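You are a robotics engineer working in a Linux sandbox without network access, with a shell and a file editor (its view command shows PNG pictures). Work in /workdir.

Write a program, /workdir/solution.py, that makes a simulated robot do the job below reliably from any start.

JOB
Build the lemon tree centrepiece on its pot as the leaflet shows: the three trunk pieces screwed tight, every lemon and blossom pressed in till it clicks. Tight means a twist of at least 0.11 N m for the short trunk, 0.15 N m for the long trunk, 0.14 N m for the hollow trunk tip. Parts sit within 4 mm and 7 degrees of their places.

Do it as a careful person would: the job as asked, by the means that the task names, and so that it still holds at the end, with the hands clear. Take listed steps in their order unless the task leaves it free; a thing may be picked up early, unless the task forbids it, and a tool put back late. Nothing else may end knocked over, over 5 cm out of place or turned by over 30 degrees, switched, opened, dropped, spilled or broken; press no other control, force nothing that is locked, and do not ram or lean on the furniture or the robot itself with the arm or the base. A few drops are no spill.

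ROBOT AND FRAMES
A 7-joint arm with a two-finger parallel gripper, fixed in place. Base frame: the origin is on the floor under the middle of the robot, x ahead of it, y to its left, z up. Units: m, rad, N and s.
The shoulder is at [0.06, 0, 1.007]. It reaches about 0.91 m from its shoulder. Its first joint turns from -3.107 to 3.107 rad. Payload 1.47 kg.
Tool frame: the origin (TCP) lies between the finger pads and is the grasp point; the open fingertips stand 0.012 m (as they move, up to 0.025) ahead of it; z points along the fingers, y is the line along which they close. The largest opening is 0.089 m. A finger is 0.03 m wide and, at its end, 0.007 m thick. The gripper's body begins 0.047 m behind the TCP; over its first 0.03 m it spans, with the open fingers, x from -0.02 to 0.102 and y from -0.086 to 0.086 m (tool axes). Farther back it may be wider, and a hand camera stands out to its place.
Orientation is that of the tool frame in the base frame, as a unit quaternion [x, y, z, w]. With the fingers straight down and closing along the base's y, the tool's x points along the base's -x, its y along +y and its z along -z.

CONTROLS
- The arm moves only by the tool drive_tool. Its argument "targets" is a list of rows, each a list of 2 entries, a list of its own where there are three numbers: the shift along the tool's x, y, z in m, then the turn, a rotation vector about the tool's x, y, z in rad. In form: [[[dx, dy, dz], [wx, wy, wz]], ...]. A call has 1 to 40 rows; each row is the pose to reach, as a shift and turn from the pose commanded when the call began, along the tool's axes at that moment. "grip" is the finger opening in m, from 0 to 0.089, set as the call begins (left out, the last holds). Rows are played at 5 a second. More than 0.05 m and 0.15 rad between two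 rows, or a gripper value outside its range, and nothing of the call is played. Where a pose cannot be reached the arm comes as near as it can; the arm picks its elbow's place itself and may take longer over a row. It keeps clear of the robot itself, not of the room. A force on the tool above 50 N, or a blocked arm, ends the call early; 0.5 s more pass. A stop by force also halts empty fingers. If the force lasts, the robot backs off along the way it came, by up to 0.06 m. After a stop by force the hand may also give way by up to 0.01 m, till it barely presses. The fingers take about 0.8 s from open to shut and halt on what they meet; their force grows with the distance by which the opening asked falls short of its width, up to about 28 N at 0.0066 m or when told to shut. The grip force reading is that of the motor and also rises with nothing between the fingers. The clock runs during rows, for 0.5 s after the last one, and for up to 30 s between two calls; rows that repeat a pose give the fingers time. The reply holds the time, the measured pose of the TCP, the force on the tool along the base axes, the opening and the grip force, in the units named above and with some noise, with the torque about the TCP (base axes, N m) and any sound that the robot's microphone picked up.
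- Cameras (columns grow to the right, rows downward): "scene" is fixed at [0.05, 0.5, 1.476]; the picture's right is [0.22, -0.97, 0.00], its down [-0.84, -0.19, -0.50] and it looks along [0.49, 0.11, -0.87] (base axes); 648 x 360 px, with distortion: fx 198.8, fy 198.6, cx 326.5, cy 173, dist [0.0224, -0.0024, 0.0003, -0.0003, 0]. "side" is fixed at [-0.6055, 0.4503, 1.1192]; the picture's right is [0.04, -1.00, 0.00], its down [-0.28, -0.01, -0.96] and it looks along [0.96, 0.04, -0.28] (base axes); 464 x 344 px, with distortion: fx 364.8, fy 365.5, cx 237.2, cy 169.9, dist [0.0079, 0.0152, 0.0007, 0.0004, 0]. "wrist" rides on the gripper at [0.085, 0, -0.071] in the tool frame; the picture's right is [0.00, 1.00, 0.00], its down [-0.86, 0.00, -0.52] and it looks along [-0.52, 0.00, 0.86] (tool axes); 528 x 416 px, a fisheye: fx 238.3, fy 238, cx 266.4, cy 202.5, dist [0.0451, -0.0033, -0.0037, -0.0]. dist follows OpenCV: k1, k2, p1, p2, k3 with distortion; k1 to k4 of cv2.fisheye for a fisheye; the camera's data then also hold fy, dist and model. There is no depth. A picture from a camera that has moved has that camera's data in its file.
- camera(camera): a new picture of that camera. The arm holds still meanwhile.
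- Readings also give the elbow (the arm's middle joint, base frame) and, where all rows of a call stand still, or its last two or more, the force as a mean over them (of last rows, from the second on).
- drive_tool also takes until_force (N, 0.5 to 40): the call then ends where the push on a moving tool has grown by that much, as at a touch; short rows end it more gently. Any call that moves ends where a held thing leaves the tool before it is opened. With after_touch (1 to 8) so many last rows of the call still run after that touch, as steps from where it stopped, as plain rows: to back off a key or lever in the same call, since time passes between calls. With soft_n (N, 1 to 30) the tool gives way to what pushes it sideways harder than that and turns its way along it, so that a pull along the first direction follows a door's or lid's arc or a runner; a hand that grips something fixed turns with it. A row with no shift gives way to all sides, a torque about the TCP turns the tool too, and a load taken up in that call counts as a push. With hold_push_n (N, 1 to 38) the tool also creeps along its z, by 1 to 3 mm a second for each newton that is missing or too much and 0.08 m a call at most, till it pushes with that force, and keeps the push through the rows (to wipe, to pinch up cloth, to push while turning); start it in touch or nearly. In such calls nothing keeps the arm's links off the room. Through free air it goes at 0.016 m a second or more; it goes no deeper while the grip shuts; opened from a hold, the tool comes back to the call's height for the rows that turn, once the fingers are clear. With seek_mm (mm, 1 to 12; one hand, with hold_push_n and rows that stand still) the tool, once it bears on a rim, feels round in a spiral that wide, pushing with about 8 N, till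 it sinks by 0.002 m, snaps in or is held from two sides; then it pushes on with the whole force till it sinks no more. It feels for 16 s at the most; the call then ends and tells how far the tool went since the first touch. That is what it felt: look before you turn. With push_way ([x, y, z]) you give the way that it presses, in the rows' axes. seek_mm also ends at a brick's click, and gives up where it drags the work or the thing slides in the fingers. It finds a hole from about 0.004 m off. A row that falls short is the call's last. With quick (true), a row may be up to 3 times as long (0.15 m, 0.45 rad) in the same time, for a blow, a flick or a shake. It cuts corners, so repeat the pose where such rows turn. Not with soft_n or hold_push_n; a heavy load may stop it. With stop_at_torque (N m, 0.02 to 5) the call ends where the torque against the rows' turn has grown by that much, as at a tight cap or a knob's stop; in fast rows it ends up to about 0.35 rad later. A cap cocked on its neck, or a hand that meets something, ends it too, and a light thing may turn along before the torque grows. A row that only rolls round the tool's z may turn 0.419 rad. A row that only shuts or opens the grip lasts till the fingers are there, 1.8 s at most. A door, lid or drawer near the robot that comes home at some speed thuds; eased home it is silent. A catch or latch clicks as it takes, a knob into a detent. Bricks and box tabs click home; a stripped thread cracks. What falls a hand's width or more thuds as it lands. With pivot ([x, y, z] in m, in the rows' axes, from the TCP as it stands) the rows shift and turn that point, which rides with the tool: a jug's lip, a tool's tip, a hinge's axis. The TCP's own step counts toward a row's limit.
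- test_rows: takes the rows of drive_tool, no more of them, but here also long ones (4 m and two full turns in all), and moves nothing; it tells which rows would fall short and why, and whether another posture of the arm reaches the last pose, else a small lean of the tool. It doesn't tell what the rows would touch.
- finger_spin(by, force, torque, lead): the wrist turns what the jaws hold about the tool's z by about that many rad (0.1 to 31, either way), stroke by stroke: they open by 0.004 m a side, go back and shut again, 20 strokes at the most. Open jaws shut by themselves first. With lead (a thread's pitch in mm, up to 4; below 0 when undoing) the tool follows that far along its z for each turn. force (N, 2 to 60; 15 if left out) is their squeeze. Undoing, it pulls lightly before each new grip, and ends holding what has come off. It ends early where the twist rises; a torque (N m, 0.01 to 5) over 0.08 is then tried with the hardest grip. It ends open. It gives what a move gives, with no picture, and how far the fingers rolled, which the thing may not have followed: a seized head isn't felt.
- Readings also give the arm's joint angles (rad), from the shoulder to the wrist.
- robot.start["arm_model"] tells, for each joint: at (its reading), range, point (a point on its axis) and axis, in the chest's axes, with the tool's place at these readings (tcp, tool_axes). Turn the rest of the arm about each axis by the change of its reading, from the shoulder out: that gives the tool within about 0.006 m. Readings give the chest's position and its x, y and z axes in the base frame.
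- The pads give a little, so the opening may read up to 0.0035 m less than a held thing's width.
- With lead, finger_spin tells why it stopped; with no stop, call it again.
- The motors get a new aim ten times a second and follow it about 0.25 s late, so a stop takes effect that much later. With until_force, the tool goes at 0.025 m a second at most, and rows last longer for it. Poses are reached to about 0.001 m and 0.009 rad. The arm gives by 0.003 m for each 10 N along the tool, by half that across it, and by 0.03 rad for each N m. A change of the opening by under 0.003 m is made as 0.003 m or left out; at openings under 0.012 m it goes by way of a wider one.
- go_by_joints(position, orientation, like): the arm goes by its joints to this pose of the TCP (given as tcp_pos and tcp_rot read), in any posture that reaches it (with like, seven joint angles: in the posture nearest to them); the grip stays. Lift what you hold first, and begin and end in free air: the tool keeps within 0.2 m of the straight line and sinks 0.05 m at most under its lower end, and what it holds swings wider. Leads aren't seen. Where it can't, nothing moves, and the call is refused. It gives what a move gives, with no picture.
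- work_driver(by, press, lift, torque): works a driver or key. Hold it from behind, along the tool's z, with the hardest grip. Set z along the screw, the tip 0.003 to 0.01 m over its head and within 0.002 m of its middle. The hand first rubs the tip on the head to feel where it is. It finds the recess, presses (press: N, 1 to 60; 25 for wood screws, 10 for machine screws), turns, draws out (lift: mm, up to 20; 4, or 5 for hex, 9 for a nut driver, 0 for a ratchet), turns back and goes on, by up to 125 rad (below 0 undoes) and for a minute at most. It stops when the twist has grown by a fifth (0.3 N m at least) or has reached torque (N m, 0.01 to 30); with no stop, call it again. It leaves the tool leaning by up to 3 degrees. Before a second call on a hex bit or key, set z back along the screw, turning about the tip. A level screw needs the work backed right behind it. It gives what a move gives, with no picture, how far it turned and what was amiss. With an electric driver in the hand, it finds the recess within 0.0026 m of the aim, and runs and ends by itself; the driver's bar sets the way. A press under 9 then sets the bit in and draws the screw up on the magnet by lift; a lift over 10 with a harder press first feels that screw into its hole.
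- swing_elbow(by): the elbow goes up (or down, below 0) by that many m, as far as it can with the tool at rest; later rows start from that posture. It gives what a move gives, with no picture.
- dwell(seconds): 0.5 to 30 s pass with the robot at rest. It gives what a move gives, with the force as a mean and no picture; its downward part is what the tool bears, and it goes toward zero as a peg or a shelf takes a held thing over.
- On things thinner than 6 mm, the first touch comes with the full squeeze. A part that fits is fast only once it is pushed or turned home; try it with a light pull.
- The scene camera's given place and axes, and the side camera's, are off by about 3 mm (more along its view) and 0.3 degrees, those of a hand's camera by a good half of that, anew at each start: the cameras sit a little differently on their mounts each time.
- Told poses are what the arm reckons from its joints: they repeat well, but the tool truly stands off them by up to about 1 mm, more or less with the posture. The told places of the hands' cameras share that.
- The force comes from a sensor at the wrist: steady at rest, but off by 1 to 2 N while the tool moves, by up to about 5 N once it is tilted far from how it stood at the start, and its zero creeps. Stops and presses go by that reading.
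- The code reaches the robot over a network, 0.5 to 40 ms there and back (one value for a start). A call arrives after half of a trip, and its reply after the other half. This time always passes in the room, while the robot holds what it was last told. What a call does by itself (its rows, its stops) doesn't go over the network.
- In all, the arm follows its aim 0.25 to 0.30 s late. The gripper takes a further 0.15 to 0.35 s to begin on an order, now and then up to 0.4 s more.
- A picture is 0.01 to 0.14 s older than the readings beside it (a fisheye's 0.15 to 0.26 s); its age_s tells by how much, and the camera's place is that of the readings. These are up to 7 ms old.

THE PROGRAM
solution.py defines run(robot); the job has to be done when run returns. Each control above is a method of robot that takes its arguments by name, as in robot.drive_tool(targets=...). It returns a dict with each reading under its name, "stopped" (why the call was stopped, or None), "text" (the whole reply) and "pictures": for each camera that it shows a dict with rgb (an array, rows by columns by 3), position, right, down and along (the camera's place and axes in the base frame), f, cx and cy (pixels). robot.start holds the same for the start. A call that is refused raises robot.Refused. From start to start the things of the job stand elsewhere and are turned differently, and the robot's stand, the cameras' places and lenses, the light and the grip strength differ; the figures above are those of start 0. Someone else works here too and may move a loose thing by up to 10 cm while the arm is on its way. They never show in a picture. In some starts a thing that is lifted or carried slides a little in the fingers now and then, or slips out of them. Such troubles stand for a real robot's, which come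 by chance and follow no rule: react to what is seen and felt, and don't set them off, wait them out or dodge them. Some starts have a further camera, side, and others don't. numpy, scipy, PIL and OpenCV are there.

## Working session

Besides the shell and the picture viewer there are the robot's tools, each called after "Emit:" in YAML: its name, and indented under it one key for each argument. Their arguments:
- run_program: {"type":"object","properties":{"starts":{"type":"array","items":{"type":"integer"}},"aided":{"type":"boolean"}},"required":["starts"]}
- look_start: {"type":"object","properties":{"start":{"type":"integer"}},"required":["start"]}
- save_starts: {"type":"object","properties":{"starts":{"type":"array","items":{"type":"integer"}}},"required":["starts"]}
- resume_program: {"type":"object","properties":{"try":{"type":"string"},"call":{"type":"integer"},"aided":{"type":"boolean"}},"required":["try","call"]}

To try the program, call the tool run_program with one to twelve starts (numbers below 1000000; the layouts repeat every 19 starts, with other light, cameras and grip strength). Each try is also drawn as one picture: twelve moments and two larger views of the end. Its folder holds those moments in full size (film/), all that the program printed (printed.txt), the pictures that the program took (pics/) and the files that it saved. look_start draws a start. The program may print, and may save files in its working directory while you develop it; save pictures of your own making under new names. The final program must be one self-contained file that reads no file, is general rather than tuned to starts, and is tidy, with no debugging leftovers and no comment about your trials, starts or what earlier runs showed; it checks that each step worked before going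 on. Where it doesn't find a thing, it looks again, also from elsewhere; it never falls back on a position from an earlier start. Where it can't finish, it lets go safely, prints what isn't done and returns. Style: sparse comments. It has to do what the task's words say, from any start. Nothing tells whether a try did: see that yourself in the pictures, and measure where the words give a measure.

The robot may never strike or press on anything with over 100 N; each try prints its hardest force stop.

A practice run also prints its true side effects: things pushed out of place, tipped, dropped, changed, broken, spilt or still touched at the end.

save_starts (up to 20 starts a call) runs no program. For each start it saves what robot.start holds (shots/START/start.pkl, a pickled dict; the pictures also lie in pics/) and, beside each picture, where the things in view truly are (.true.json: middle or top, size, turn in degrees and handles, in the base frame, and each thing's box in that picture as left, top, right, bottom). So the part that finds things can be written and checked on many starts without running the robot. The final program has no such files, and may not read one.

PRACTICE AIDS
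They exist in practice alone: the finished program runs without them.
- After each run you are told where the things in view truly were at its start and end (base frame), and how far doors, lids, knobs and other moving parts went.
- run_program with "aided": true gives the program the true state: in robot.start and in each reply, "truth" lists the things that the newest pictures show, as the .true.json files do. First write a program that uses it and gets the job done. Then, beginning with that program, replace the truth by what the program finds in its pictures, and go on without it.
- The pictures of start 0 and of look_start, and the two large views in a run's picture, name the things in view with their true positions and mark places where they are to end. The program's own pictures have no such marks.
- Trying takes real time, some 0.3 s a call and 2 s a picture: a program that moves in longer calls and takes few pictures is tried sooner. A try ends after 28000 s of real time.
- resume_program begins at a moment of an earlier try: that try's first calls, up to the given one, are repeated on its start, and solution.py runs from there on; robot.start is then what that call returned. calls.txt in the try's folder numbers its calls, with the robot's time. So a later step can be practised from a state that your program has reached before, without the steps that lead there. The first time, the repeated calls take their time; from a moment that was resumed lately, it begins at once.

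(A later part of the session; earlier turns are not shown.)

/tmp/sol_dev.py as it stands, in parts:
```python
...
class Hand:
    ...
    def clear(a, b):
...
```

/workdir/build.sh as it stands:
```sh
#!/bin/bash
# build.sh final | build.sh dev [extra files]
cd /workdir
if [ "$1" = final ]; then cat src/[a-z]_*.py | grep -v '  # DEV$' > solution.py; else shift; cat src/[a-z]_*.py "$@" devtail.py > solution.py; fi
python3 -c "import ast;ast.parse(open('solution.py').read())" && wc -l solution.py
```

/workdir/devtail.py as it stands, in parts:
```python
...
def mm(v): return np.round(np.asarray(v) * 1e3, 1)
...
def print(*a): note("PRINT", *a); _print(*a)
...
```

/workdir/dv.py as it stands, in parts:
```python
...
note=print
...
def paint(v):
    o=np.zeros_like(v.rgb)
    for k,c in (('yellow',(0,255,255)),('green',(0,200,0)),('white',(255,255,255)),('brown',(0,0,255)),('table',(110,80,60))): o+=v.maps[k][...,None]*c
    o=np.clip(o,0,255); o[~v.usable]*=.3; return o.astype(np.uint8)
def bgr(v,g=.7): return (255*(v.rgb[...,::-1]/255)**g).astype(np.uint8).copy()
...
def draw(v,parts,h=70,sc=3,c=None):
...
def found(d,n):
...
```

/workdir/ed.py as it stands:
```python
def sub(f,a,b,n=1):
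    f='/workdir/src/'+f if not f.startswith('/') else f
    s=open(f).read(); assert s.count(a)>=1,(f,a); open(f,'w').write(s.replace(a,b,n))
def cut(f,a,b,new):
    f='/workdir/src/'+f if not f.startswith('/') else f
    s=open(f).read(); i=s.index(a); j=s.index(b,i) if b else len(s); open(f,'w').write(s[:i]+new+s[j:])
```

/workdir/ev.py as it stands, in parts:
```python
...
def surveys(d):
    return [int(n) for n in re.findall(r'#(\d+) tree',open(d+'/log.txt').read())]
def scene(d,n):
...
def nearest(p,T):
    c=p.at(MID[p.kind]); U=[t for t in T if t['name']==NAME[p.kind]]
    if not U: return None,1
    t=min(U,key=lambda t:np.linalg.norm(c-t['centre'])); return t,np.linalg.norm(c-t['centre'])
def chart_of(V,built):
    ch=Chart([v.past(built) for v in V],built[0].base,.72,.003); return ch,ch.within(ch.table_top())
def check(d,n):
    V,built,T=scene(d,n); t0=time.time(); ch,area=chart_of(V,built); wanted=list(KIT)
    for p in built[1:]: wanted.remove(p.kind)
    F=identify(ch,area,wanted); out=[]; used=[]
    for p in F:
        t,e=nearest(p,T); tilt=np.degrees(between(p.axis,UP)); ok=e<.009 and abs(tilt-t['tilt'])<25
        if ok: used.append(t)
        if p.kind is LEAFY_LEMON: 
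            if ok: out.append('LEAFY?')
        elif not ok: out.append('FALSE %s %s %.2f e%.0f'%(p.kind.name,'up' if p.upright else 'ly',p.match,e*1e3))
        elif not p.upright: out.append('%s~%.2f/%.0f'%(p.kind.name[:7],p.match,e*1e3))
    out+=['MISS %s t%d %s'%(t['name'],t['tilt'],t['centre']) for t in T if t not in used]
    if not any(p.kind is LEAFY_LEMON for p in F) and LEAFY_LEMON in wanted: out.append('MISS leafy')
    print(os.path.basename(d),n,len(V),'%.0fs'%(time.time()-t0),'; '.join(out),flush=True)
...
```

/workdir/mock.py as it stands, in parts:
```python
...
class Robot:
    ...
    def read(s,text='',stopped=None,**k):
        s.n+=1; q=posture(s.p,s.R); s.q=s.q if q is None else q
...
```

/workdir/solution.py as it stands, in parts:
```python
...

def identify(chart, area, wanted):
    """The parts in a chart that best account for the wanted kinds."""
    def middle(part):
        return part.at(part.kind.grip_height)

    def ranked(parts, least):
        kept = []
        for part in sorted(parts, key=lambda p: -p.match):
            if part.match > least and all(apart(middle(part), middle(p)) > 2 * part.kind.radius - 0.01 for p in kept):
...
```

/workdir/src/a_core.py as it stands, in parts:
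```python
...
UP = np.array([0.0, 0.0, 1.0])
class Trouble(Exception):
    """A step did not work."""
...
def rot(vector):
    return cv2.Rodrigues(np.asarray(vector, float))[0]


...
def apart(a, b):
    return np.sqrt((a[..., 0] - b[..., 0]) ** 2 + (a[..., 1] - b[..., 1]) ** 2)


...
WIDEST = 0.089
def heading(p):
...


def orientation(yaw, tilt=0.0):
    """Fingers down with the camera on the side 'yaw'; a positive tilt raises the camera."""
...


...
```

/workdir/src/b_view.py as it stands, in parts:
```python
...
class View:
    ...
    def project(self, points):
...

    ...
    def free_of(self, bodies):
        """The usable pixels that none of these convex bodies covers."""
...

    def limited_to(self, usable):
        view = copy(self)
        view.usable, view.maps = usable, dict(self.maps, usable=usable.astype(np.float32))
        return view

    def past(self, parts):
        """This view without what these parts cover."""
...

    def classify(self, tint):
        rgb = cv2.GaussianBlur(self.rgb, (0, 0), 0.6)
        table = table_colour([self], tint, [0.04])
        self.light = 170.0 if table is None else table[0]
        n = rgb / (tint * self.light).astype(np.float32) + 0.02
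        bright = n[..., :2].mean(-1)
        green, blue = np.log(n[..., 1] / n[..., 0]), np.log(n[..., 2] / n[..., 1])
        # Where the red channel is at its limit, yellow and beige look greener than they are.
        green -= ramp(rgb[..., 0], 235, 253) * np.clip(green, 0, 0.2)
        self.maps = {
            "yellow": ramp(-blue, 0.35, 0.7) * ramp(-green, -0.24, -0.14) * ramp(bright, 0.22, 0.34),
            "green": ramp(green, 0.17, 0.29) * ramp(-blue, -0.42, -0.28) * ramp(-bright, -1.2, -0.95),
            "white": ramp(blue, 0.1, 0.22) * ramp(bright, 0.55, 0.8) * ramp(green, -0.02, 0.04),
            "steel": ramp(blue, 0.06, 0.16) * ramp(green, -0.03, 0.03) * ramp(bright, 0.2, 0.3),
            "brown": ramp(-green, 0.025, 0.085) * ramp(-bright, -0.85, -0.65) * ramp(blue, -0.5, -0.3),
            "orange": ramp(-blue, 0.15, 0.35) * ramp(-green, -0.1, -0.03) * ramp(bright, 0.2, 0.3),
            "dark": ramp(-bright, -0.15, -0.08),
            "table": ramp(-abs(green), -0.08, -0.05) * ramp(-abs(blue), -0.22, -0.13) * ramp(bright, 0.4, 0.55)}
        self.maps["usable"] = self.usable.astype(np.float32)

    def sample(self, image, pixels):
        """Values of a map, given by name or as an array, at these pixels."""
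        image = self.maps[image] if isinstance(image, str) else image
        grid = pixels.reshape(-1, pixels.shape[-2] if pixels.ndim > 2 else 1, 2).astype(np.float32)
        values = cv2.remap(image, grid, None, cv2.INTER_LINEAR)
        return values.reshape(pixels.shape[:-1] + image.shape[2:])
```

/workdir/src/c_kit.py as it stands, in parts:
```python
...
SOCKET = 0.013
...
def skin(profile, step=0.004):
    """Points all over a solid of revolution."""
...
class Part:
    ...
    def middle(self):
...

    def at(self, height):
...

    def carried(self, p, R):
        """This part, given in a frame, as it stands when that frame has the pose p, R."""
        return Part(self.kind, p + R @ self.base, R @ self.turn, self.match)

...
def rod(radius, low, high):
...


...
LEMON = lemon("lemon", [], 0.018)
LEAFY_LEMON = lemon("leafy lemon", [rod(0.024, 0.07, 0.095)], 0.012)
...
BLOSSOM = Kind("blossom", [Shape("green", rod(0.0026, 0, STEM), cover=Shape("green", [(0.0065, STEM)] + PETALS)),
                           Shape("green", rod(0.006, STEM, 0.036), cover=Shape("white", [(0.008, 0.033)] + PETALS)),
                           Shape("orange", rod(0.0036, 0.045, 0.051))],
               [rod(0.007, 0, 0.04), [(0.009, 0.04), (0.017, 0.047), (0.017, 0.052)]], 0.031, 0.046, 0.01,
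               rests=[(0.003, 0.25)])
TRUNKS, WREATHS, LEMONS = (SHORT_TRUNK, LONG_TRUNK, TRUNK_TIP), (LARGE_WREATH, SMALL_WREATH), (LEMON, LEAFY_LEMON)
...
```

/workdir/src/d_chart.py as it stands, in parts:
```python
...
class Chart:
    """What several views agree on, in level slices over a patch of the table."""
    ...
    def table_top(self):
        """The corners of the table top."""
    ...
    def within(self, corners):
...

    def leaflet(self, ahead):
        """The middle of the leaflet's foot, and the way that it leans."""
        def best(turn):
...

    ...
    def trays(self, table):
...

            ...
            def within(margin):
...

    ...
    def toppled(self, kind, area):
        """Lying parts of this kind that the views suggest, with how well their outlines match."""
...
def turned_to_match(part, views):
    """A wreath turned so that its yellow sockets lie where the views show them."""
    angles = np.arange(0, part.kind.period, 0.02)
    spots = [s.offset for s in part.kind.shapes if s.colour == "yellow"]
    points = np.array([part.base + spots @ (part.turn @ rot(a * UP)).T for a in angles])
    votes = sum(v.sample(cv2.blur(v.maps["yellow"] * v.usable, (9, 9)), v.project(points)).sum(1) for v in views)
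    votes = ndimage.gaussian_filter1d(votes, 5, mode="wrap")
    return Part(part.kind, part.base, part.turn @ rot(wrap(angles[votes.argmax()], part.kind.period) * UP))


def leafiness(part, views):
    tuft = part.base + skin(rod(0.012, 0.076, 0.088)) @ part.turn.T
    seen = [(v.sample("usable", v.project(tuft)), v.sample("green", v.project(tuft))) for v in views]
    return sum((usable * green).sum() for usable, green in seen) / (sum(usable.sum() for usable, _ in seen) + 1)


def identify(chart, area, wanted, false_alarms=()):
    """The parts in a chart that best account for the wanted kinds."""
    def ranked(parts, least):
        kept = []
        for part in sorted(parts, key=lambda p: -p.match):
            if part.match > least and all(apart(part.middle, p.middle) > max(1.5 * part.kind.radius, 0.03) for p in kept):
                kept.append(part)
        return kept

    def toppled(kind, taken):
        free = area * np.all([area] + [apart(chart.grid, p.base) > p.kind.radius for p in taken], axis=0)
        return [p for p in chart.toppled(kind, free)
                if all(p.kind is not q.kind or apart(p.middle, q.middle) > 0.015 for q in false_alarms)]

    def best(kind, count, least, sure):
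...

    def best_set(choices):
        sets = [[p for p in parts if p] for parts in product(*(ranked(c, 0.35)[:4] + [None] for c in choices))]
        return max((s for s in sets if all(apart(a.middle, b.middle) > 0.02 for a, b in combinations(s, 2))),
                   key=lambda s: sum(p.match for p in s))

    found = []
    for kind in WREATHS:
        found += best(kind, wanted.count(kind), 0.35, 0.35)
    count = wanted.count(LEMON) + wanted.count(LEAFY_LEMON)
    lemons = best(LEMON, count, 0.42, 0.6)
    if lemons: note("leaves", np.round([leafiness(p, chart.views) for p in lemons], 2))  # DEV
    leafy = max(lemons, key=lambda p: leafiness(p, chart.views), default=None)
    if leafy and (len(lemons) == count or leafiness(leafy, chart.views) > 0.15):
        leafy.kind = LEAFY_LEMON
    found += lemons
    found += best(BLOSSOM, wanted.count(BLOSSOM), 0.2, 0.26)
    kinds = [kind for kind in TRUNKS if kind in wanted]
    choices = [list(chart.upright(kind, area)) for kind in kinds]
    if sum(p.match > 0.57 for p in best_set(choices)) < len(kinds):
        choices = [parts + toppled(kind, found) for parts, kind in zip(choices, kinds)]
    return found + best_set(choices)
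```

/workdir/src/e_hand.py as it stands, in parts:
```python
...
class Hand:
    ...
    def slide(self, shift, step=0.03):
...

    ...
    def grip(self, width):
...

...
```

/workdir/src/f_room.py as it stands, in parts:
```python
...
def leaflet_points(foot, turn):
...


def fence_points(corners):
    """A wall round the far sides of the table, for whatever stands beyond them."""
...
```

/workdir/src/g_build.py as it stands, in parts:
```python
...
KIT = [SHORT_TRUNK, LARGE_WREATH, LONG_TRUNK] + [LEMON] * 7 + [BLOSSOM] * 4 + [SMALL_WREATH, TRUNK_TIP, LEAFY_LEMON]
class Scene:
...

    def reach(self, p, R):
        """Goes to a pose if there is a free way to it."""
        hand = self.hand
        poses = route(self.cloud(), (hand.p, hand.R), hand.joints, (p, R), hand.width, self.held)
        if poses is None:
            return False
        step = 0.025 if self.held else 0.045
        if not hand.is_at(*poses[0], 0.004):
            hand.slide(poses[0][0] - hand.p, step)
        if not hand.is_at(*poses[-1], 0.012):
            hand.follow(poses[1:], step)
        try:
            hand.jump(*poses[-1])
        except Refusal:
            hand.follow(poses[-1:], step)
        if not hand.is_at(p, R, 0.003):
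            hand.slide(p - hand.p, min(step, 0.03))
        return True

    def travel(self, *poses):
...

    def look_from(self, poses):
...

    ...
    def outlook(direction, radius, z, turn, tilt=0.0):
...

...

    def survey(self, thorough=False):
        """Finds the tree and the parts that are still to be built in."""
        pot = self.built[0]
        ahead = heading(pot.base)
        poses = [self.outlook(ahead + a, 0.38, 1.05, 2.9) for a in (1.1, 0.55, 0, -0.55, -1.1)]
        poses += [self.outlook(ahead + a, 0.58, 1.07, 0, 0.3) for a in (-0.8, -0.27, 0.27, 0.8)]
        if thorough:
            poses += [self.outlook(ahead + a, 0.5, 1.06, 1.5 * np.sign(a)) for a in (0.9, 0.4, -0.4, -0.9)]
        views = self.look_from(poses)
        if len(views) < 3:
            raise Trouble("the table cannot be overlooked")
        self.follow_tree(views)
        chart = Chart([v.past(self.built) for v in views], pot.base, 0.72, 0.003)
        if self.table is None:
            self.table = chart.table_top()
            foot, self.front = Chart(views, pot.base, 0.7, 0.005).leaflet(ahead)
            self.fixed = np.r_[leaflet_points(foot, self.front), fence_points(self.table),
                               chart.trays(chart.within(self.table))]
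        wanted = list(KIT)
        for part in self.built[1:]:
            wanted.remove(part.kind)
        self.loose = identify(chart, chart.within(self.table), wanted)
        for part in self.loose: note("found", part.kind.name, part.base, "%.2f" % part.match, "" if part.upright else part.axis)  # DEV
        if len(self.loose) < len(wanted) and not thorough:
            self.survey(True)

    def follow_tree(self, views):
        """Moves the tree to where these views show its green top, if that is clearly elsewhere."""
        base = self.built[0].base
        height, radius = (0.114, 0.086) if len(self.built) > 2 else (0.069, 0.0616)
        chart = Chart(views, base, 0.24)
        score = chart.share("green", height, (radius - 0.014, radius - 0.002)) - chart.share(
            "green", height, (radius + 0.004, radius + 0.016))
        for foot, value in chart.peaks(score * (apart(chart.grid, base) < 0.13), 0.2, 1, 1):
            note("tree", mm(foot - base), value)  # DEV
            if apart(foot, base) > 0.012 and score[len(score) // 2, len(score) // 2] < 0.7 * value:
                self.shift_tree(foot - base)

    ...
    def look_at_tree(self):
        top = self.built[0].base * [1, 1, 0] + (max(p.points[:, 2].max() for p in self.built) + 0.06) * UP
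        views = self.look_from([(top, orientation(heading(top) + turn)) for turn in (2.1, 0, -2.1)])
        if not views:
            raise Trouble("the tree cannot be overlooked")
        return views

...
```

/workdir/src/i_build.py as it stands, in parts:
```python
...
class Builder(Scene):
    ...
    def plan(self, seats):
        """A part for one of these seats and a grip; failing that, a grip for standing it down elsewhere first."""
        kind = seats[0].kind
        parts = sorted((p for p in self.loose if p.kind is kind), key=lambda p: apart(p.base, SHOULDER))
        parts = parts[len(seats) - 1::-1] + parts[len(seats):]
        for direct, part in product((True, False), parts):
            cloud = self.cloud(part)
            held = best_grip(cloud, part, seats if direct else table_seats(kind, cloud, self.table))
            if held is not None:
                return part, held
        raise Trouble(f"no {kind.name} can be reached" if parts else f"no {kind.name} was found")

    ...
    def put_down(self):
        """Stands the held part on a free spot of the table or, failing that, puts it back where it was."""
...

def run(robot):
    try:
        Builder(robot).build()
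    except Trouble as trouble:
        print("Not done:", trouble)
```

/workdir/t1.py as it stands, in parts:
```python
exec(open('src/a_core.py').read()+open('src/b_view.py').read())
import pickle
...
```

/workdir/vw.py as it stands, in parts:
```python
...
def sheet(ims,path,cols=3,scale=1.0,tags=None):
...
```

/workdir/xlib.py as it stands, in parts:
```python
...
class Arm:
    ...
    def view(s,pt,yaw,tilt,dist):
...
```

```bash
cd /workdir && cat > /tmp/a.py <<'E'
from ed import *
sub('b_view.py','''        view.usable, view.maps = usable, dict(self.maps, usable=usable.astype(np.float32))''','''        view.usable, view.maps = usable, dict(self.maps, usable=usable * np.uint8(255))''')
sub('b_view.py','''        self.maps = {
''','''        maps = {
''')
sub('b_view.py','''        self.maps["usable"] = self.usable.astype(np.float32)
''','''        self.maps = {name: (255 * share).astype(np.uint8) for name, share in dict(maps, usable=self.usable).items()}
''')
sub('b_view.py','''        image = self.maps[image] if isinstance(image, str) else image
        grid =''','''        if isinstance(image, str):
            return self.sample(self.maps[image], pixels) / np.float32(255)
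        grid =''')
sub('d_chart.py','''v.sample(cv2.blur(v.maps["yellow"] * v.usable, (9, 9)), v.project(points))''','''v.sample(cv2.blur(v.maps["yellow"] * v.usable / 255, (9, 9)), v.project(points))''')
sub('/workdir/dv.py','o+=v.maps[k][...,None]*c','o+=v.maps[k][...,None]/255.*c')
E
python3 -c "exec(open('/tmp/a.py').read())"
cat > /tmp/b.py <<'E'
from ev import *
def leafy2(part,views,r,a,b):
    tuft = part.base + np.concatenate([skin(rod(q,a,b)) for q in (r,r*.6,r*.25)]) @ part.turn.T
    seen = np.array([(v.sample("usable", v.project(tuft)).mean(), (v.sample("usable", v.project(tuft))*v.sample("green", v.project(tuft))).mean()) for v in views])
    seen=seen[seen[:,0]>.8]
    return np.median(seen[:,1]) if len(seen) else -1, seen[:,1].mean() if len(seen) else -1
for d in sorted(glob.glob('/workdir/runs/023*')):
    n=surveys(d)[-1]; V,built,T=scene(d,n); ch,area=chart_of(V,built)
    F=identify(ch,area,list(KIT)); L=[p for p in F if p.kind in LEMONS]
    print(d[-7:])
    for p in L: print('  ',p.upright,nearest(p,T)[1]>.009,'%.2f'%leafiness(p,V),np.round([leafy2(p,V,*a) for a in ((.012,.076,.088),(.02,.076,.095),(.026,.078,.1))],2).tolist())
E
time python3 -c "exec(open('/tmp/b.py').read())"
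```

```text
start45
   True False 0.00 [[0.0, 0.0], [0.0, 0.0], [0.0, 0.0]]
   True False 0.00 [[0.0, 0.0], [0.0, 0.0], [0.0, 0.0]]
   True False 0.03 [[0.0, 0.029999999329447746], [0.0, 0.05999999865889549], [0.0, 0.07999999821186066]]
   True False 0.00 [[0.0, 0.0], [0.0, 0.0], [0.0, 0.0]]
   True False 0.00 [[0.0, 0.0], [0.0, 0.0], [0.0, 0.0]]
   True False 0.00 [[0.0, 0.0], [0.0, 0.0], [0.0, 0.0]]
   False False 0.00 [[0.0, 0.0], [0.0, 0.0], [0.0, 0.0]]
   False True 0.35 [[0.3100000023841858, 0.36000001430511475], [0.25, 0.2800000011920929], [0.20000000298023224, 0.2199999988079071]]
start46
   True False 0.00 [[0.0, 0.0], [0.0, 0.0], [0.0, 0.0]]
   True False 0.00 [[0.0, 0.0], [0.0, 0.0], [0.0, 0.0]]
   True False 0.00 [[0.0, 0.0], [0.0, 0.0], [0.0, 0.0]]
   True False 0.00 [[0.0, 0.0], [0.0, 0.0], [0.0, 0.009999999776482582]]
   False False 0.00 [[0.0, 0.0], [0.0, 0.0], [0.0, 0.0]]
   False True 0.23 [[0.25999999046325684, 0.23999999463558197], [0.14000000059604645, 0.1599999964237213], [0.10999999940395355, 0.11999999731779099]]
   False False 0.00 [[0.0, 0.0], [0.0, 0.0], [0.0, 0.0]]
   False False 0.00 [[0.0, 0.0], [0.0, 0.0], [0.0, 0.009999999776482582]]
start47
   True False 0.00 [[0.0, 0.0], [0.0, 0.0], [0.0, 0.0]]
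   True False 0.00 [[0.0, 0.0], [0.0, 0.0], [0.0, 0.0]]
   True False 0.00 [[0.0, 0.0], [0.0, 0.0], [0.0, 0.0]]
   True False 0.00 [[0.0, 0.0], [0.0, 0.0], [0.0, 0.0]]
   True False 0.00 [[0.0, 0.0], [0.0, 0.0], [0.0, 0.0]]
   True False 0.00 [[0.0, 0.0], [0.0, 0.009999999776482582], [0.0, 0.019999999552965164]]
   False True 0.02 [[0.0, 0.029999999329447746], [0.0, 0.009999999776482582], [0.0, 0.009999999776482582]]
start48
   True False 0.00 [[0.0, 0.0], [0.0, 0.0], [0.0, 0.0]]
   True False 0.00 [[0.0, 0.0], [0.0, 0.0], [0.0, 0.0]]
   True False 0.00 [[0.0, 0.0], [0.0, 0.0], [0.0, 0.0]]
   True False 0.00 [[0.0, 0.0], [0.0, 0.0], [0.0, 0.0]]
   True False 0.09 [[0.0, 0.09000000357627869], [0.0, 0.10000000149011612], [0.0, 0.10000000149011612]]
   False True 0.29 [[0.33000001311302185, 0.3499999940395355], [0.23999999463558197, 0.23999999463558197], [0.18000000715255737, 0.18000000715255737]]
   False False 0.00 [[0.0, 0.0], [0.0, 0.0], [0.0, 0.0]]
   False False 0.00 [[0.0, 0.0], [0.0, 0.0], [0.0, 0.0]]
start49
   True False 0.00 [[0.0, 0.0], [0.0, 0.0], [0.0, 0.0]]
   True False 0.00 [[0.0, 0.0], [0.0, 0.0], [0.0, 0.0]]
   True False 0.01 [[0.0, 0.009999999776482582], [0.0, 0.009999999776482582], [0.0, 0.009999999776482582]]
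   True False 0.07 [[0.0, 0.05999999865889549], [0.0, 0.09000000357627869], [0.0, 0.10999999940395355]]
   False False 0.00 [[0.0, 0.0], [0.0, 0.0], [0.0, 0.0]]
   False True 0.02 [[0.0, 0.029999999329447746], [0.0, 0.009999999776482582], [0.0, 0.019999999552965164]]
   False False 0.00 [[0.0, 0.0], [0.0, 0.0], [0.0, 0.0]]
   False False 0.02 [[0.0, 0.009999999776482582], [0.12999999523162842, 0.14000000059604645], [0.20999999344348907, 0.23000000417232513]]
start50
   True False 0.00 [[0.0, 0.0], [0.0, 0.0], [0.0, 0.0]]
   True False 0.00 [[0.0, 0.0], [0.0, 0.0], [0.0, 0.0]]
   True False 0.07 [[0.0, 0.07000000029802322], [0.0, 0.07999999821186066], [0.0, 0.09000000357627869]]
   True False 0.00 [[0.0, 0.0], [0.0, 0.0], [0.0, 0.0]]
   True False 0.00 [[0.0, 0.0], [0.0, 0.0], [0.0, 0.009999999776482582]]
   False False 0.00 [[0.0, 0.0], [0.0, 0.0], [0.0, 0.0]]
   False False 0.01 [[0.0, 0.0], [0.0, 0.0], [0.0, 0.019999999552965164]]
   False True 0.01 [[0.0, 0.009999999776482582], [0.0, 0.009999999776482582], [0.0, 0.009999999776482582]]
real	1m43.858s
user	1m46.898s
sys	0m2.386s
```

```bash
cd /workdir && cat vw.py | head -30; cat > /tmp/b.py <<'E'
from ev import *
ims=[]
for d in sorted(glob.glob('/workdir/runs/023*')):
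    if d[-2:] not in ('45','47','49','50'): continue
    n=surveys(d)[-1]; V,built,T=scene(d,n); ch,area=chart_of(V,built)
    L=[p for p in ch.toppled(LEMON,area) if p.match>.42 and nearest(p,T)[1]>.02]
    p=max(L,key=lambda p:p.match)
    vs=sorted([v for v in V if v.sample('usable',v.project(p.middle[None]))[0]>.9],key=lambda v:np.linalg.norm(v.eye-p.middle))[:3]
    for v in vs:
        x,y=v.project(p.middle).astype(int); h=40; x=np.clip(x,h,528-h); y=np.clip(y,h,416-h)
        for src in (bgr(v),paint(v)):
            im=cv2.resize(src[y-h:y+h,x-h:x+h],None,fx=3,fy=3,interpolation=cv2.INTER_CUBIC)
            for z,c in ((0,(255,0,0)),(.082,(0,0,255))):
                q=(v.project(p.at(z))-[x-h,y-h]+.5)*3; cv2.circle(im,tuple(q.astype(int).tolist()),2,c,-1)
            ims.append(im)
cv2.imwrite('v/a.png',np.vstack([np.hstack(ims[i:i+6]) for i in range(0,len(ims),6)]))
E
time python3 -c "exec(open('/tmp/b.py').read())"
```

```text
import pickle,cv2,numpy as np,sys
def sheet(ims,path,cols=3,scale=1.0,tags=None):
    out=[]
    for i,im in enumerate(ims):
        im=cv2.resize(np.ascontiguousarray(im),None,fx=scale,fy=scale,interpolation=cv2.INTER_CUBIC)
        if tags: cv2.putText(im,str(tags[i]),(4,16),0,0.55,(0,0,255),2)
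        out.append(im)
    h=max(o.shape[0] for o in out); w=max(o.shape[1] for o in out)
    out=[np.pad(o,((0,h-o.shape[0]),(0,w-o.shape[1]),(0,0))) for o in out]
    while len(out)%cols: out.append(out[0]*0)
    cv2.imwrite(path,np.vstack([np.hstack(out[i:i+cols]) for i in range(0,len(out),cols)]))
real	0m10.197s
user	0m10.562s
sys	0m0.394s
```

View /workdir/v/a.png

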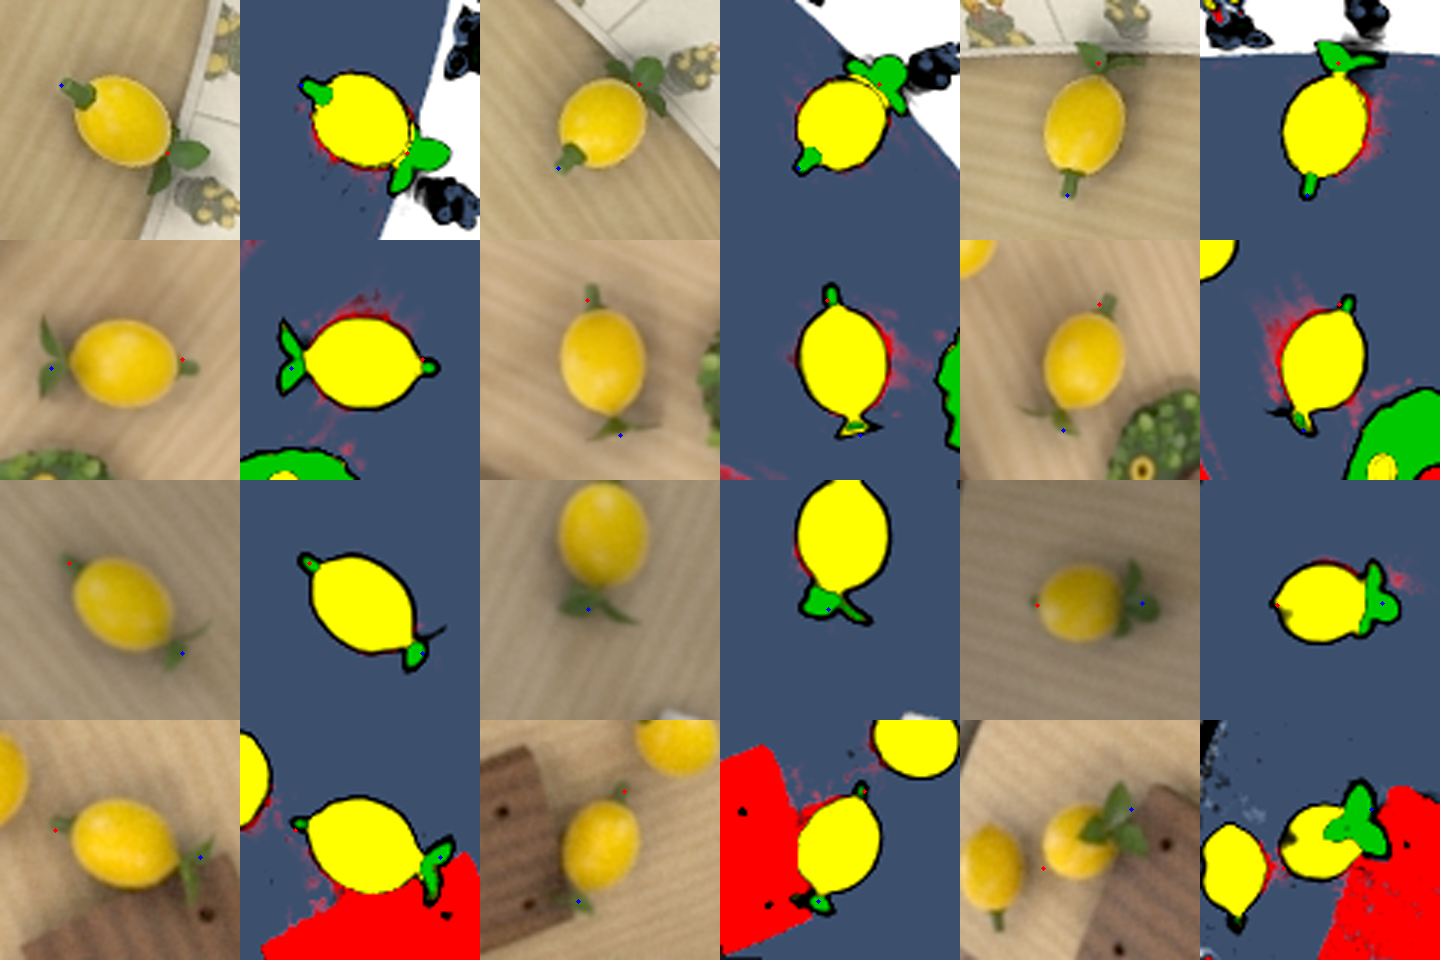

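```bash
cd /workdir && cat > /tmp/a.py <<'E'
from ed import *
sub('c_kit.py','''    def carried(self, p, R):''','''    def end_for_end(self):
        return Part(self.kind, 2 * self.middle - self.base, self.turn @ rot([0, np.pi, 0]), self.match)

    def carried(self, p, R):''')
cut('d_chart.py','def leafiness','def identify','''def leafiness(part, views):
    """How much green stands round a lemon's top, away from its axis, where a stem could be."""
    tuft, stalk = (part.base + skin(rod(radius, 0.074, 0.088)) @ part.turn.T for radius in (0.017, 0.0055))
    shares = []
    for view in views:
        usable = view.limited_to(view.free_of([stalk])).sample("usable", view.project(tuft))
        if usable.mean() > 0.4:
            shares.append((usable * view.sample("green", view.project(tuft))).sum() / usable.sum())
    return np.quantile(shares or [0], 0.6)


''')
E
python3 -c "exec(open('/tmp/a.py').read())"
cat > /tmp/b.py <<'E'
from ev import *
for d in sorted(glob.glob('/workdir/runs/023*'))+sorted(glob.glob('/workdir/runs/021*'))[:4]:
    n=surveys(d)[-1 if '023' in d else 0]; V,built,T=scene(d,n); ch,area=chart_of(V,built)
    F=identify(ch,area,list(KIT)); L=[p for p in F if p.kind in LEMONS]
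    W=[v.past([p for p in F if p.kind in WREATHS]) for v in ch.views]
    print(d[-7:],' | '.join('%s%s %.2f'%('u' if p.upright else 'l','*' if nearest(p,T)[1]>.02 else '',leafiness(p,W))+('' if p.upright else ' %.2f'%leafiness(p.end_for_end(),W)) for p in L),flush=True)
E
time python3 -c "exec(open('/tmp/b.py').read())"
```

```text
start45 u 0.00 | u 0.00 | u 0.00 | u 0.00 | u 0.00 | u 0.00 | l 0.00 0.00 | l* 0.28 0.00
start46 u 0.00 | u 0.00 | u 0.00 | u 0.00 | l 0.00 0.00 | l* 0.17 0.00 | l 0.00 0.00 | l 0.00 0.00
start47 u 0.00 | u 0.00 | u 0.00 | u 0.00 | u 0.00 | u 0.00 | l* 0.00 0.14
start48 u 0.00 | u 0.00 | u 0.00 | u 0.00 | u 0.00 | l* 0.16 0.00 | l 0.00 0.00 | l 0.00 0.00
start49 u 0.00 | u 0.00 | u 0.00 | u 0.00 | l 0.00 0.00 | l* 0.00 0.16 | l 0.00 0.00 | l 0.00 0.00
start50 u 0.00 | u 0.00 | u 0.00 | u 0.00 | u 0.00 | l 0.00 0.00 | l 0.00 0.00 | l* 0.00 0.41
start38 u 0.00 | u 0.00 | u 0.00 | u 0.00 | u 0.00 | u 0.00 | u 0.00 | u* 0.31
start39 u 0.00 | u 0.00 | u 0.00 | u 0.00 | u 0.00 | u 0.00 | u 0.00 | u* 0.41
start41 u 0.00 | u 0.00 | u 0.00 | u 0.00 | u 0.00 | u 0.00 | u 0.00 | u* 0.40
start42 u 0.00 | u 0.00 | u 0.00 | u 0.00 | u 0.00 | u 0.00 | u 0.00 | u* 0.32
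real	1m46.763s
user	1m51.044s
sys	0m2.283s
```

```bash
cd /workdir && cat > /tmp/a.py <<'E'
from ed import *
sub('d_chart.py','def identify(chart, area, wanted, false_alarms=()):','def identify(chart, area, wanted):')
sub('d_chart.py','''        return [p for p in chart.toppled(kind, free)
                if all(p.kind is not q.kind or apart(p.middle, q.middle) > 0.015 for q in false_alarms)]
''','''        return list(chart.toppled(kind, free))
''')
cut('d_chart.py','''    count = wanted.count(LEMON) + wanted''','''    kinds = [kind for kind in TRUNKS''','''    views = [view.past(found) for view in chart.views]
    for part in best(LEMON, wanted.count(LEMON) + wanted.count(LEAFY_LEMON), 0.42, 0.6):
        # Leaves may be taken for the stem of a lemon that lies.
        for way in [part] if part.upright else [part, part.end_for_end()]:
            if leafiness(way, views) > 0.06:
                part = Part(LEAFY_LEMON, way.base, way.turn, way.match)
        found.append(part)
    found += best(BLOSSOM, wanted.count(BLOSSOM), 0.2, 0.23)
''')
cut('g_build.py','    def survey(self','    def follow_tree','''    def look_round(self, point):
        return self.look_from([(point, orientation(heading(point) + turn)) for turn in (2.1, 0, -2.1)])

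    def survey(self):
        """Finds the tree and the parts that are still to be built in."""
        pot = self.built[0]
        ahead = heading(pot.base)
        views = self.look_from([self.outlook(ahead + a, 0.38, 1.05, 2.9) for a in (1.1, 0.55, 0, -0.55, -1.1)]
                               + [self.outlook(ahead + a, 0.58, 1.07, 0, 0.3) for a in (-0.8, -0.27, 0.27, 0.8)])
        if len(views) < 3:
            raise Trouble("the table cannot be overlooked")
        self.follow_tree(views)
        further = [self.outlook(ahead + a, 0.5, 1.06, 1.5 * np.sign(a)) for a in (0.9, 0.4, -0.4, -0.9)]
        wanted, examined = self.missing(), []
        for _ in range(5):
            chart = Chart([v.past(self.built) for v in views], pot.base, 0.72, 0.003)
            if self.table is None:
                self.table = chart.table_top()
                foot, self.front = Chart(views, pot.base, 0.7, 0.005).leaflet(ahead)
                self.fixed = np.r_[leaflet_points(foot, self.front), fence_points(self.table),
                                   chart.trays(chart.within(self.table))]
            self.loose = identify(chart, chart.within(self.table), wanted)
            note("round", len(views), len(self.loose), len(wanted), [(p.kind.name, mm(p.base), round(p.match, 2)) for p in self.loose if not p.upright])  # DEV
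            count = len(views)
            if len(self.loose) < len(wanted):
                views, further = views + self.look_from(further), []
            for part in self.loose:
                if not part.upright and len(examined) < 6 and all(apart(part.middle, p) > 0.015 for p in examined):
                    examined.append(part.middle)
                    views += self.look_round(part.middle + 0.11 * UP)
            if len(views) == count:
                break
        for part in self.loose: note("found", part.kind.name, part.base, "%.2f" % part.match, "" if part.upright else part.axis)  # DEV

''')
sub('g_build.py','''        views = self.look_from([(top, orientation(heading(top) + turn)) for turn in (2.1, 0, -2.1)])
''','''        views = self.look_round(top)
''')
sub('g_build.py','''    def reach(self, p, R):''','''    def missing(self):
        kinds = list(KIT)
        for part in self.built[1:]:
            kinds.remove(part.kind)
        return kinds

    def reach(self, p, R):''')
sub('i_build.py','''        parts = parts[len(seats) - 1::-1] + parts[len(seats):]
''','''        parts = sorted(parts[len(seats) - 1::-1] + parts[len(seats):], key=lambda p: p.upright)
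''')
cut('i_build.py','def run(robot):',None,'''    def withdraw(self):
        """Puts down what is still held and takes the hand clear."""
        hand = self.hand
        if self.held is not None:
            self.put_down()
        if hand.p[2] < 1.15:
            hand.slide(0.05 * UP, 0.012)
        hand.grip(WIDEST)
        if self.built:
            ahead = heading(self.built[0].base)
            self.travel(*[self.outlook(ahead + turn, 0.38, 1.2, 0) for turn in (0.8, -0.8)])


def run(robot):
    builder = Builder(robot)
    for step in builder.build, builder.withdraw:
        try:
            step()
        except Trouble as trouble:
            print("Stopped:", trouble)
    undone = [p.kind for p in builder.built[1:] if not p.fast] + builder.missing()
    print("Not done: " + ", ".join(kind.name for kind in undone) if undone else "The lemon tree is built.")
''')
sub('i_build.py','''SOCKET * UP, SOCKET)])


    def withdraw''','''SOCKET * UP, SOCKET)])

    def withdraw''') if False else None
s=open('/workdir/src/i_build.py').read().replace('\n\n\n    def withdraw','\n\n    def withdraw'); open('/workdir/src/i_build.py','w').write(s)
E
python3 -c "exec(open('/tmp/a.py').read())"; ./build.sh dev; time python3 ev.py 023:-1 021_start42:1 021:0
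```

```text
1595 solution.py
023_start45 348 13 16s lemon~0.63/5; blossom~0.49/5; blossom~0.46/5; blossom~0.41/4; FALSE blossom ly 0.35 e542; short t~0.67/4; trunk t~0.69/4; MISS blossom pick t180 [0.445, 0.261, 0.765]
023_start46 347 13 16s lemon~0.66/2; lemon~0.63/2; lemon~0.53/1; blossom~0.53/2; blossom~0.52/2; blossom~0.47/2; short t~0.51/2
023_start47 366 13 16s blossom~0.48/3; blossom~0.45/2; FALSE blossom ly 0.25 e214; trunk t~0.76/2; MISS blossom pick t75 [0.562, 0.495, 0.749]
023_start48 361 13 16s lemon~0.65/3; lemon~0.60/1; blossom~0.51/3; blossom~0.48/2; blossom~0.41/1; trunk t~0.80/1
023_start49 363 13 16s lemon~0.67/1; lemon~0.62/2; lemon~0.57/3; blossom~0.53/2; blossom~0.42/1; blossom~0.42/4; FALSE trunk tip ly 0.44 e1000
023_start50 345 13 16s lemon~0.61/2; lemon~0.56/1; blossom~0.44/3; blossom~0.44/2; FALSE blossom ly 0.29 e127; trunk t~0.80/2; MISS blossom pick t75 [0.703, -0.23, 0.749]
021_start42 538 9 5s lemon~0.66/3; trunk t~0.80/1
021_start38 66 9 2s 
021_start39 66 9 4s 
021_start41 66 9 2s 
021_start42 66 9 2s 
021_start43 66 9 2s 
021_start44 66 9 13s 
real	2m6.754s
user	2m11.496s
sys	0m3.153s
```

```bash
cd /workdir && cat > /tmp/b.py <<'E'
from ev import *
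ims=[]
for d in sorted(glob.glob('/workdir/runs/023*')):
    if d[-2:] not in ('45','47','50'): continue
    n=surveys(d)[-1]; V,built,T=scene(d,n); ch,area=chart_of(V,built)
    F=identify(ch,area,list(KIT)); taken=[p for p in F if p.kind is not BLOSSOM and p.kind not in TRUNKS]
    free = area * np.all([area] + [apart(ch.grid, p.base) > p.kind.radius for p in taken], axis=0)
    C=sorted(ch.toppled(BLOSSOM,free),key=lambda p:-p.match)
    print(d[-7:])
    for p in C:
        t,e=nearest(p,T); w=min(taken,key=lambda q:apart(q.base,p.middle)-q.kind.radius)
        print('  %.2f e%.0f t%d'%(p.match,e*1e3,t['tilt']),mm(p.base),w.kind.name,mm(apart(w.base,p.middle)-w.kind.radius))
        if .2<p.match<.36 or (e<.03 and p.match<.36):
            v=min([v for v in V if v.sample('usable',v.project(p.middle[None]))[0]>.9],key=lambda v:np.linalg.norm(v.eye-p.middle))
            im=draw(v,[p],30,4); cv2.putText(im,'%s %.2f e%.0f'%(d[-2:],p.match,e*1e3),(3,14),0,.5,(0,0,255),1); ims.append(im)
sheet(ims,'v/a.png',6)
E
time python3 -c "exec(open('/tmp/b.py').read())"
```

```text
start45
  0.49 e5 t75 [403.9 140.2 741.9] lemon 156.0
  0.46 e5 t75 [468.  126.2 741.8] large wreath 209.2
  0.41 e4 t75 [493.7 277.1 742.5] lemon 220.1
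  0.35 e542 t75 [272.4 771.  761.6] leafy lemon 65.2
  0.31 e541 t75 [285.2 775.8 761. ] leafy lemon 61.6
  0.29 e540 t75 [276.2 817.  760.9] leafy lemon 64.6
  0.28 e4 t75 [472.7 318.4 742.9] lemon 220.7
  0.25 e6 t75 [391.9 136.4 742.3] lemon 155.7
  0.25 e532 t75 [258.9 804.4 761.4] leafy lemon 62.9
  0.25 e359 t75 [843.8  38.3 743. ] large wreath -2.8
  0.25 e7 t180 [465.2 264.6 762. ] lemon 177.2
  0.24 e525 t75 [284.4 755.4 760.3] leafy lemon 56.9
  0.22 e542 t75 [255.9 779.6 761.5] leafy lemon 66.9
  0.21 e5 t75 [483.6 125.9 742.6] large wreath 211.7
  0.21 e542 t75 [290.4 809.9 760.5] leafy lemon 66.5
  0.21 e234 t75 [701.8  51.3 743.6] large wreath -5.4
  0.21 e541 t75 [295.4 795.8 760.6] leafy lemon 65.3
  0.20 e5 t75 [457.4 139.1 742.9] large wreath 208.6
  0.20 e452 t75 [365.  754.3 761.7] small wreath 130.1
  0.18 e17 t180 [475.7 265.1 743.2] lemon 187.6
start47
  0.48 e3 t75 [455.8 270.2 742.1] large wreath 196.3
  0.45 e2 t75 [249.6 285.7 742.6] lemon 91.9
  0.42 e2 t75 [251.6 286.8 741.7] lemon 91.8
  0.29 e1 t75 [489.8 302.1 743.2] large wreath 196.4
  0.25 e214 t75 [788.  465.9 743.9] large wreath -4.7
  0.24 e190 t75 [732.4 547.  743.9] large wreath -1.6
  0.24 e206 t75 [714.8 368.7 743.5] large wreath -2.1
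  0.23 e192 t75 [752.1 547.9 742.6] large wreath -3.9
  0.22 e4 t75 [451.5 284.1 742.9] large wreath 195.9
  0.21 e206 t75 [737.5 365.6 744. ] large wreath -4.9
  0.16 e163 t75 [718.2 543.6 759.9] large wreath -22.9
  0.16 e179 t75 [738.8 541.9 760.5] large wreath -16.5
  0.15 e337 t75 [353.  789.4 761.3] small wreath 101.6
  0.14 e130 t75 [659.7 376.5 760.2] large wreath -0.4
  0.14 e199 t75 [783.7 480.1 760.7] large wreath -18.5
  0.14 e340 t75 [392.1 772.2 761.1] small wreath 101.8
  0.13 e101 t75 [595.7 424.5 760. ] large wreath 5.8
  0.12 e69 t75 [610.4 483.8 761.7] large wreath -7.0
  0.11 e130 t75 [634.4 370.  761.2] large wreath 0.6
  0.10 e109 t75 [596.4 400.8 761.1] large wreath 7.8
start50
  0.44 e3 t75 [ 387.1 -294.5  742.2] large wreath 278.5
  0.44 e2 t75 [357.2 220.9 742.2] lemon 19.1
  0.29 e127 t75 [ 613.1 -107.4  744. ] large wreath -1.4
  0.24 e407 t75 [498.3 602.1 762.6] leafy lemon 59.3
  0.24 e94 t75 [ 663.7 -173.1  743.4] large wreath -2.8
  0.23 e409 t75 [464.  571.6 761.7] leafy lemon 59.3
  0.23 e196 t75 [795.4 -67.5 743.3] large wreath -2.5
  0.23 e223 t75 [682.4   3.8 742.4] large wreath -3.4
  0.21 e481 t75 [806.4 396.4 761.4] small wreath 129.3
  0.21 e3 t75 [344.4 215.7 742.5] lemon 17.6
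  0.20 e413 t75 [460.  591.6 762.2] leafy lemon 58.4
  0.20 e418 t75 [478.6 574.2 762. ] leafy lemon 50.8
  0.19 e107 t75 [ 641.8 -167.8  742.6] large wreath -3.6
  0.19 e5 t75 [ 388.3 -311.   742.6] large wreath 276.3
  0.19 e482 t75 [805.7 351.7 761.6] small wreath 128.7
  0.18 e481 t75 [822.2 360.1 761.2] small wreath 128.7
  0.17 e130 t75 [ 607.2 -123.1  742.9] large wreath -8.4
  0.14 e419 t75 [467.5 614.1 761.5] leafy lemon 55.7
  0.14 e417 t75 [488.5 618.7 760.6] leafy lemon 61.6
  0.11 e482 t75 [825.2 390.8 761.1] small wreath 131.5
real	0m57.643s
user	0m59.201s
sys	0m1.383s
```

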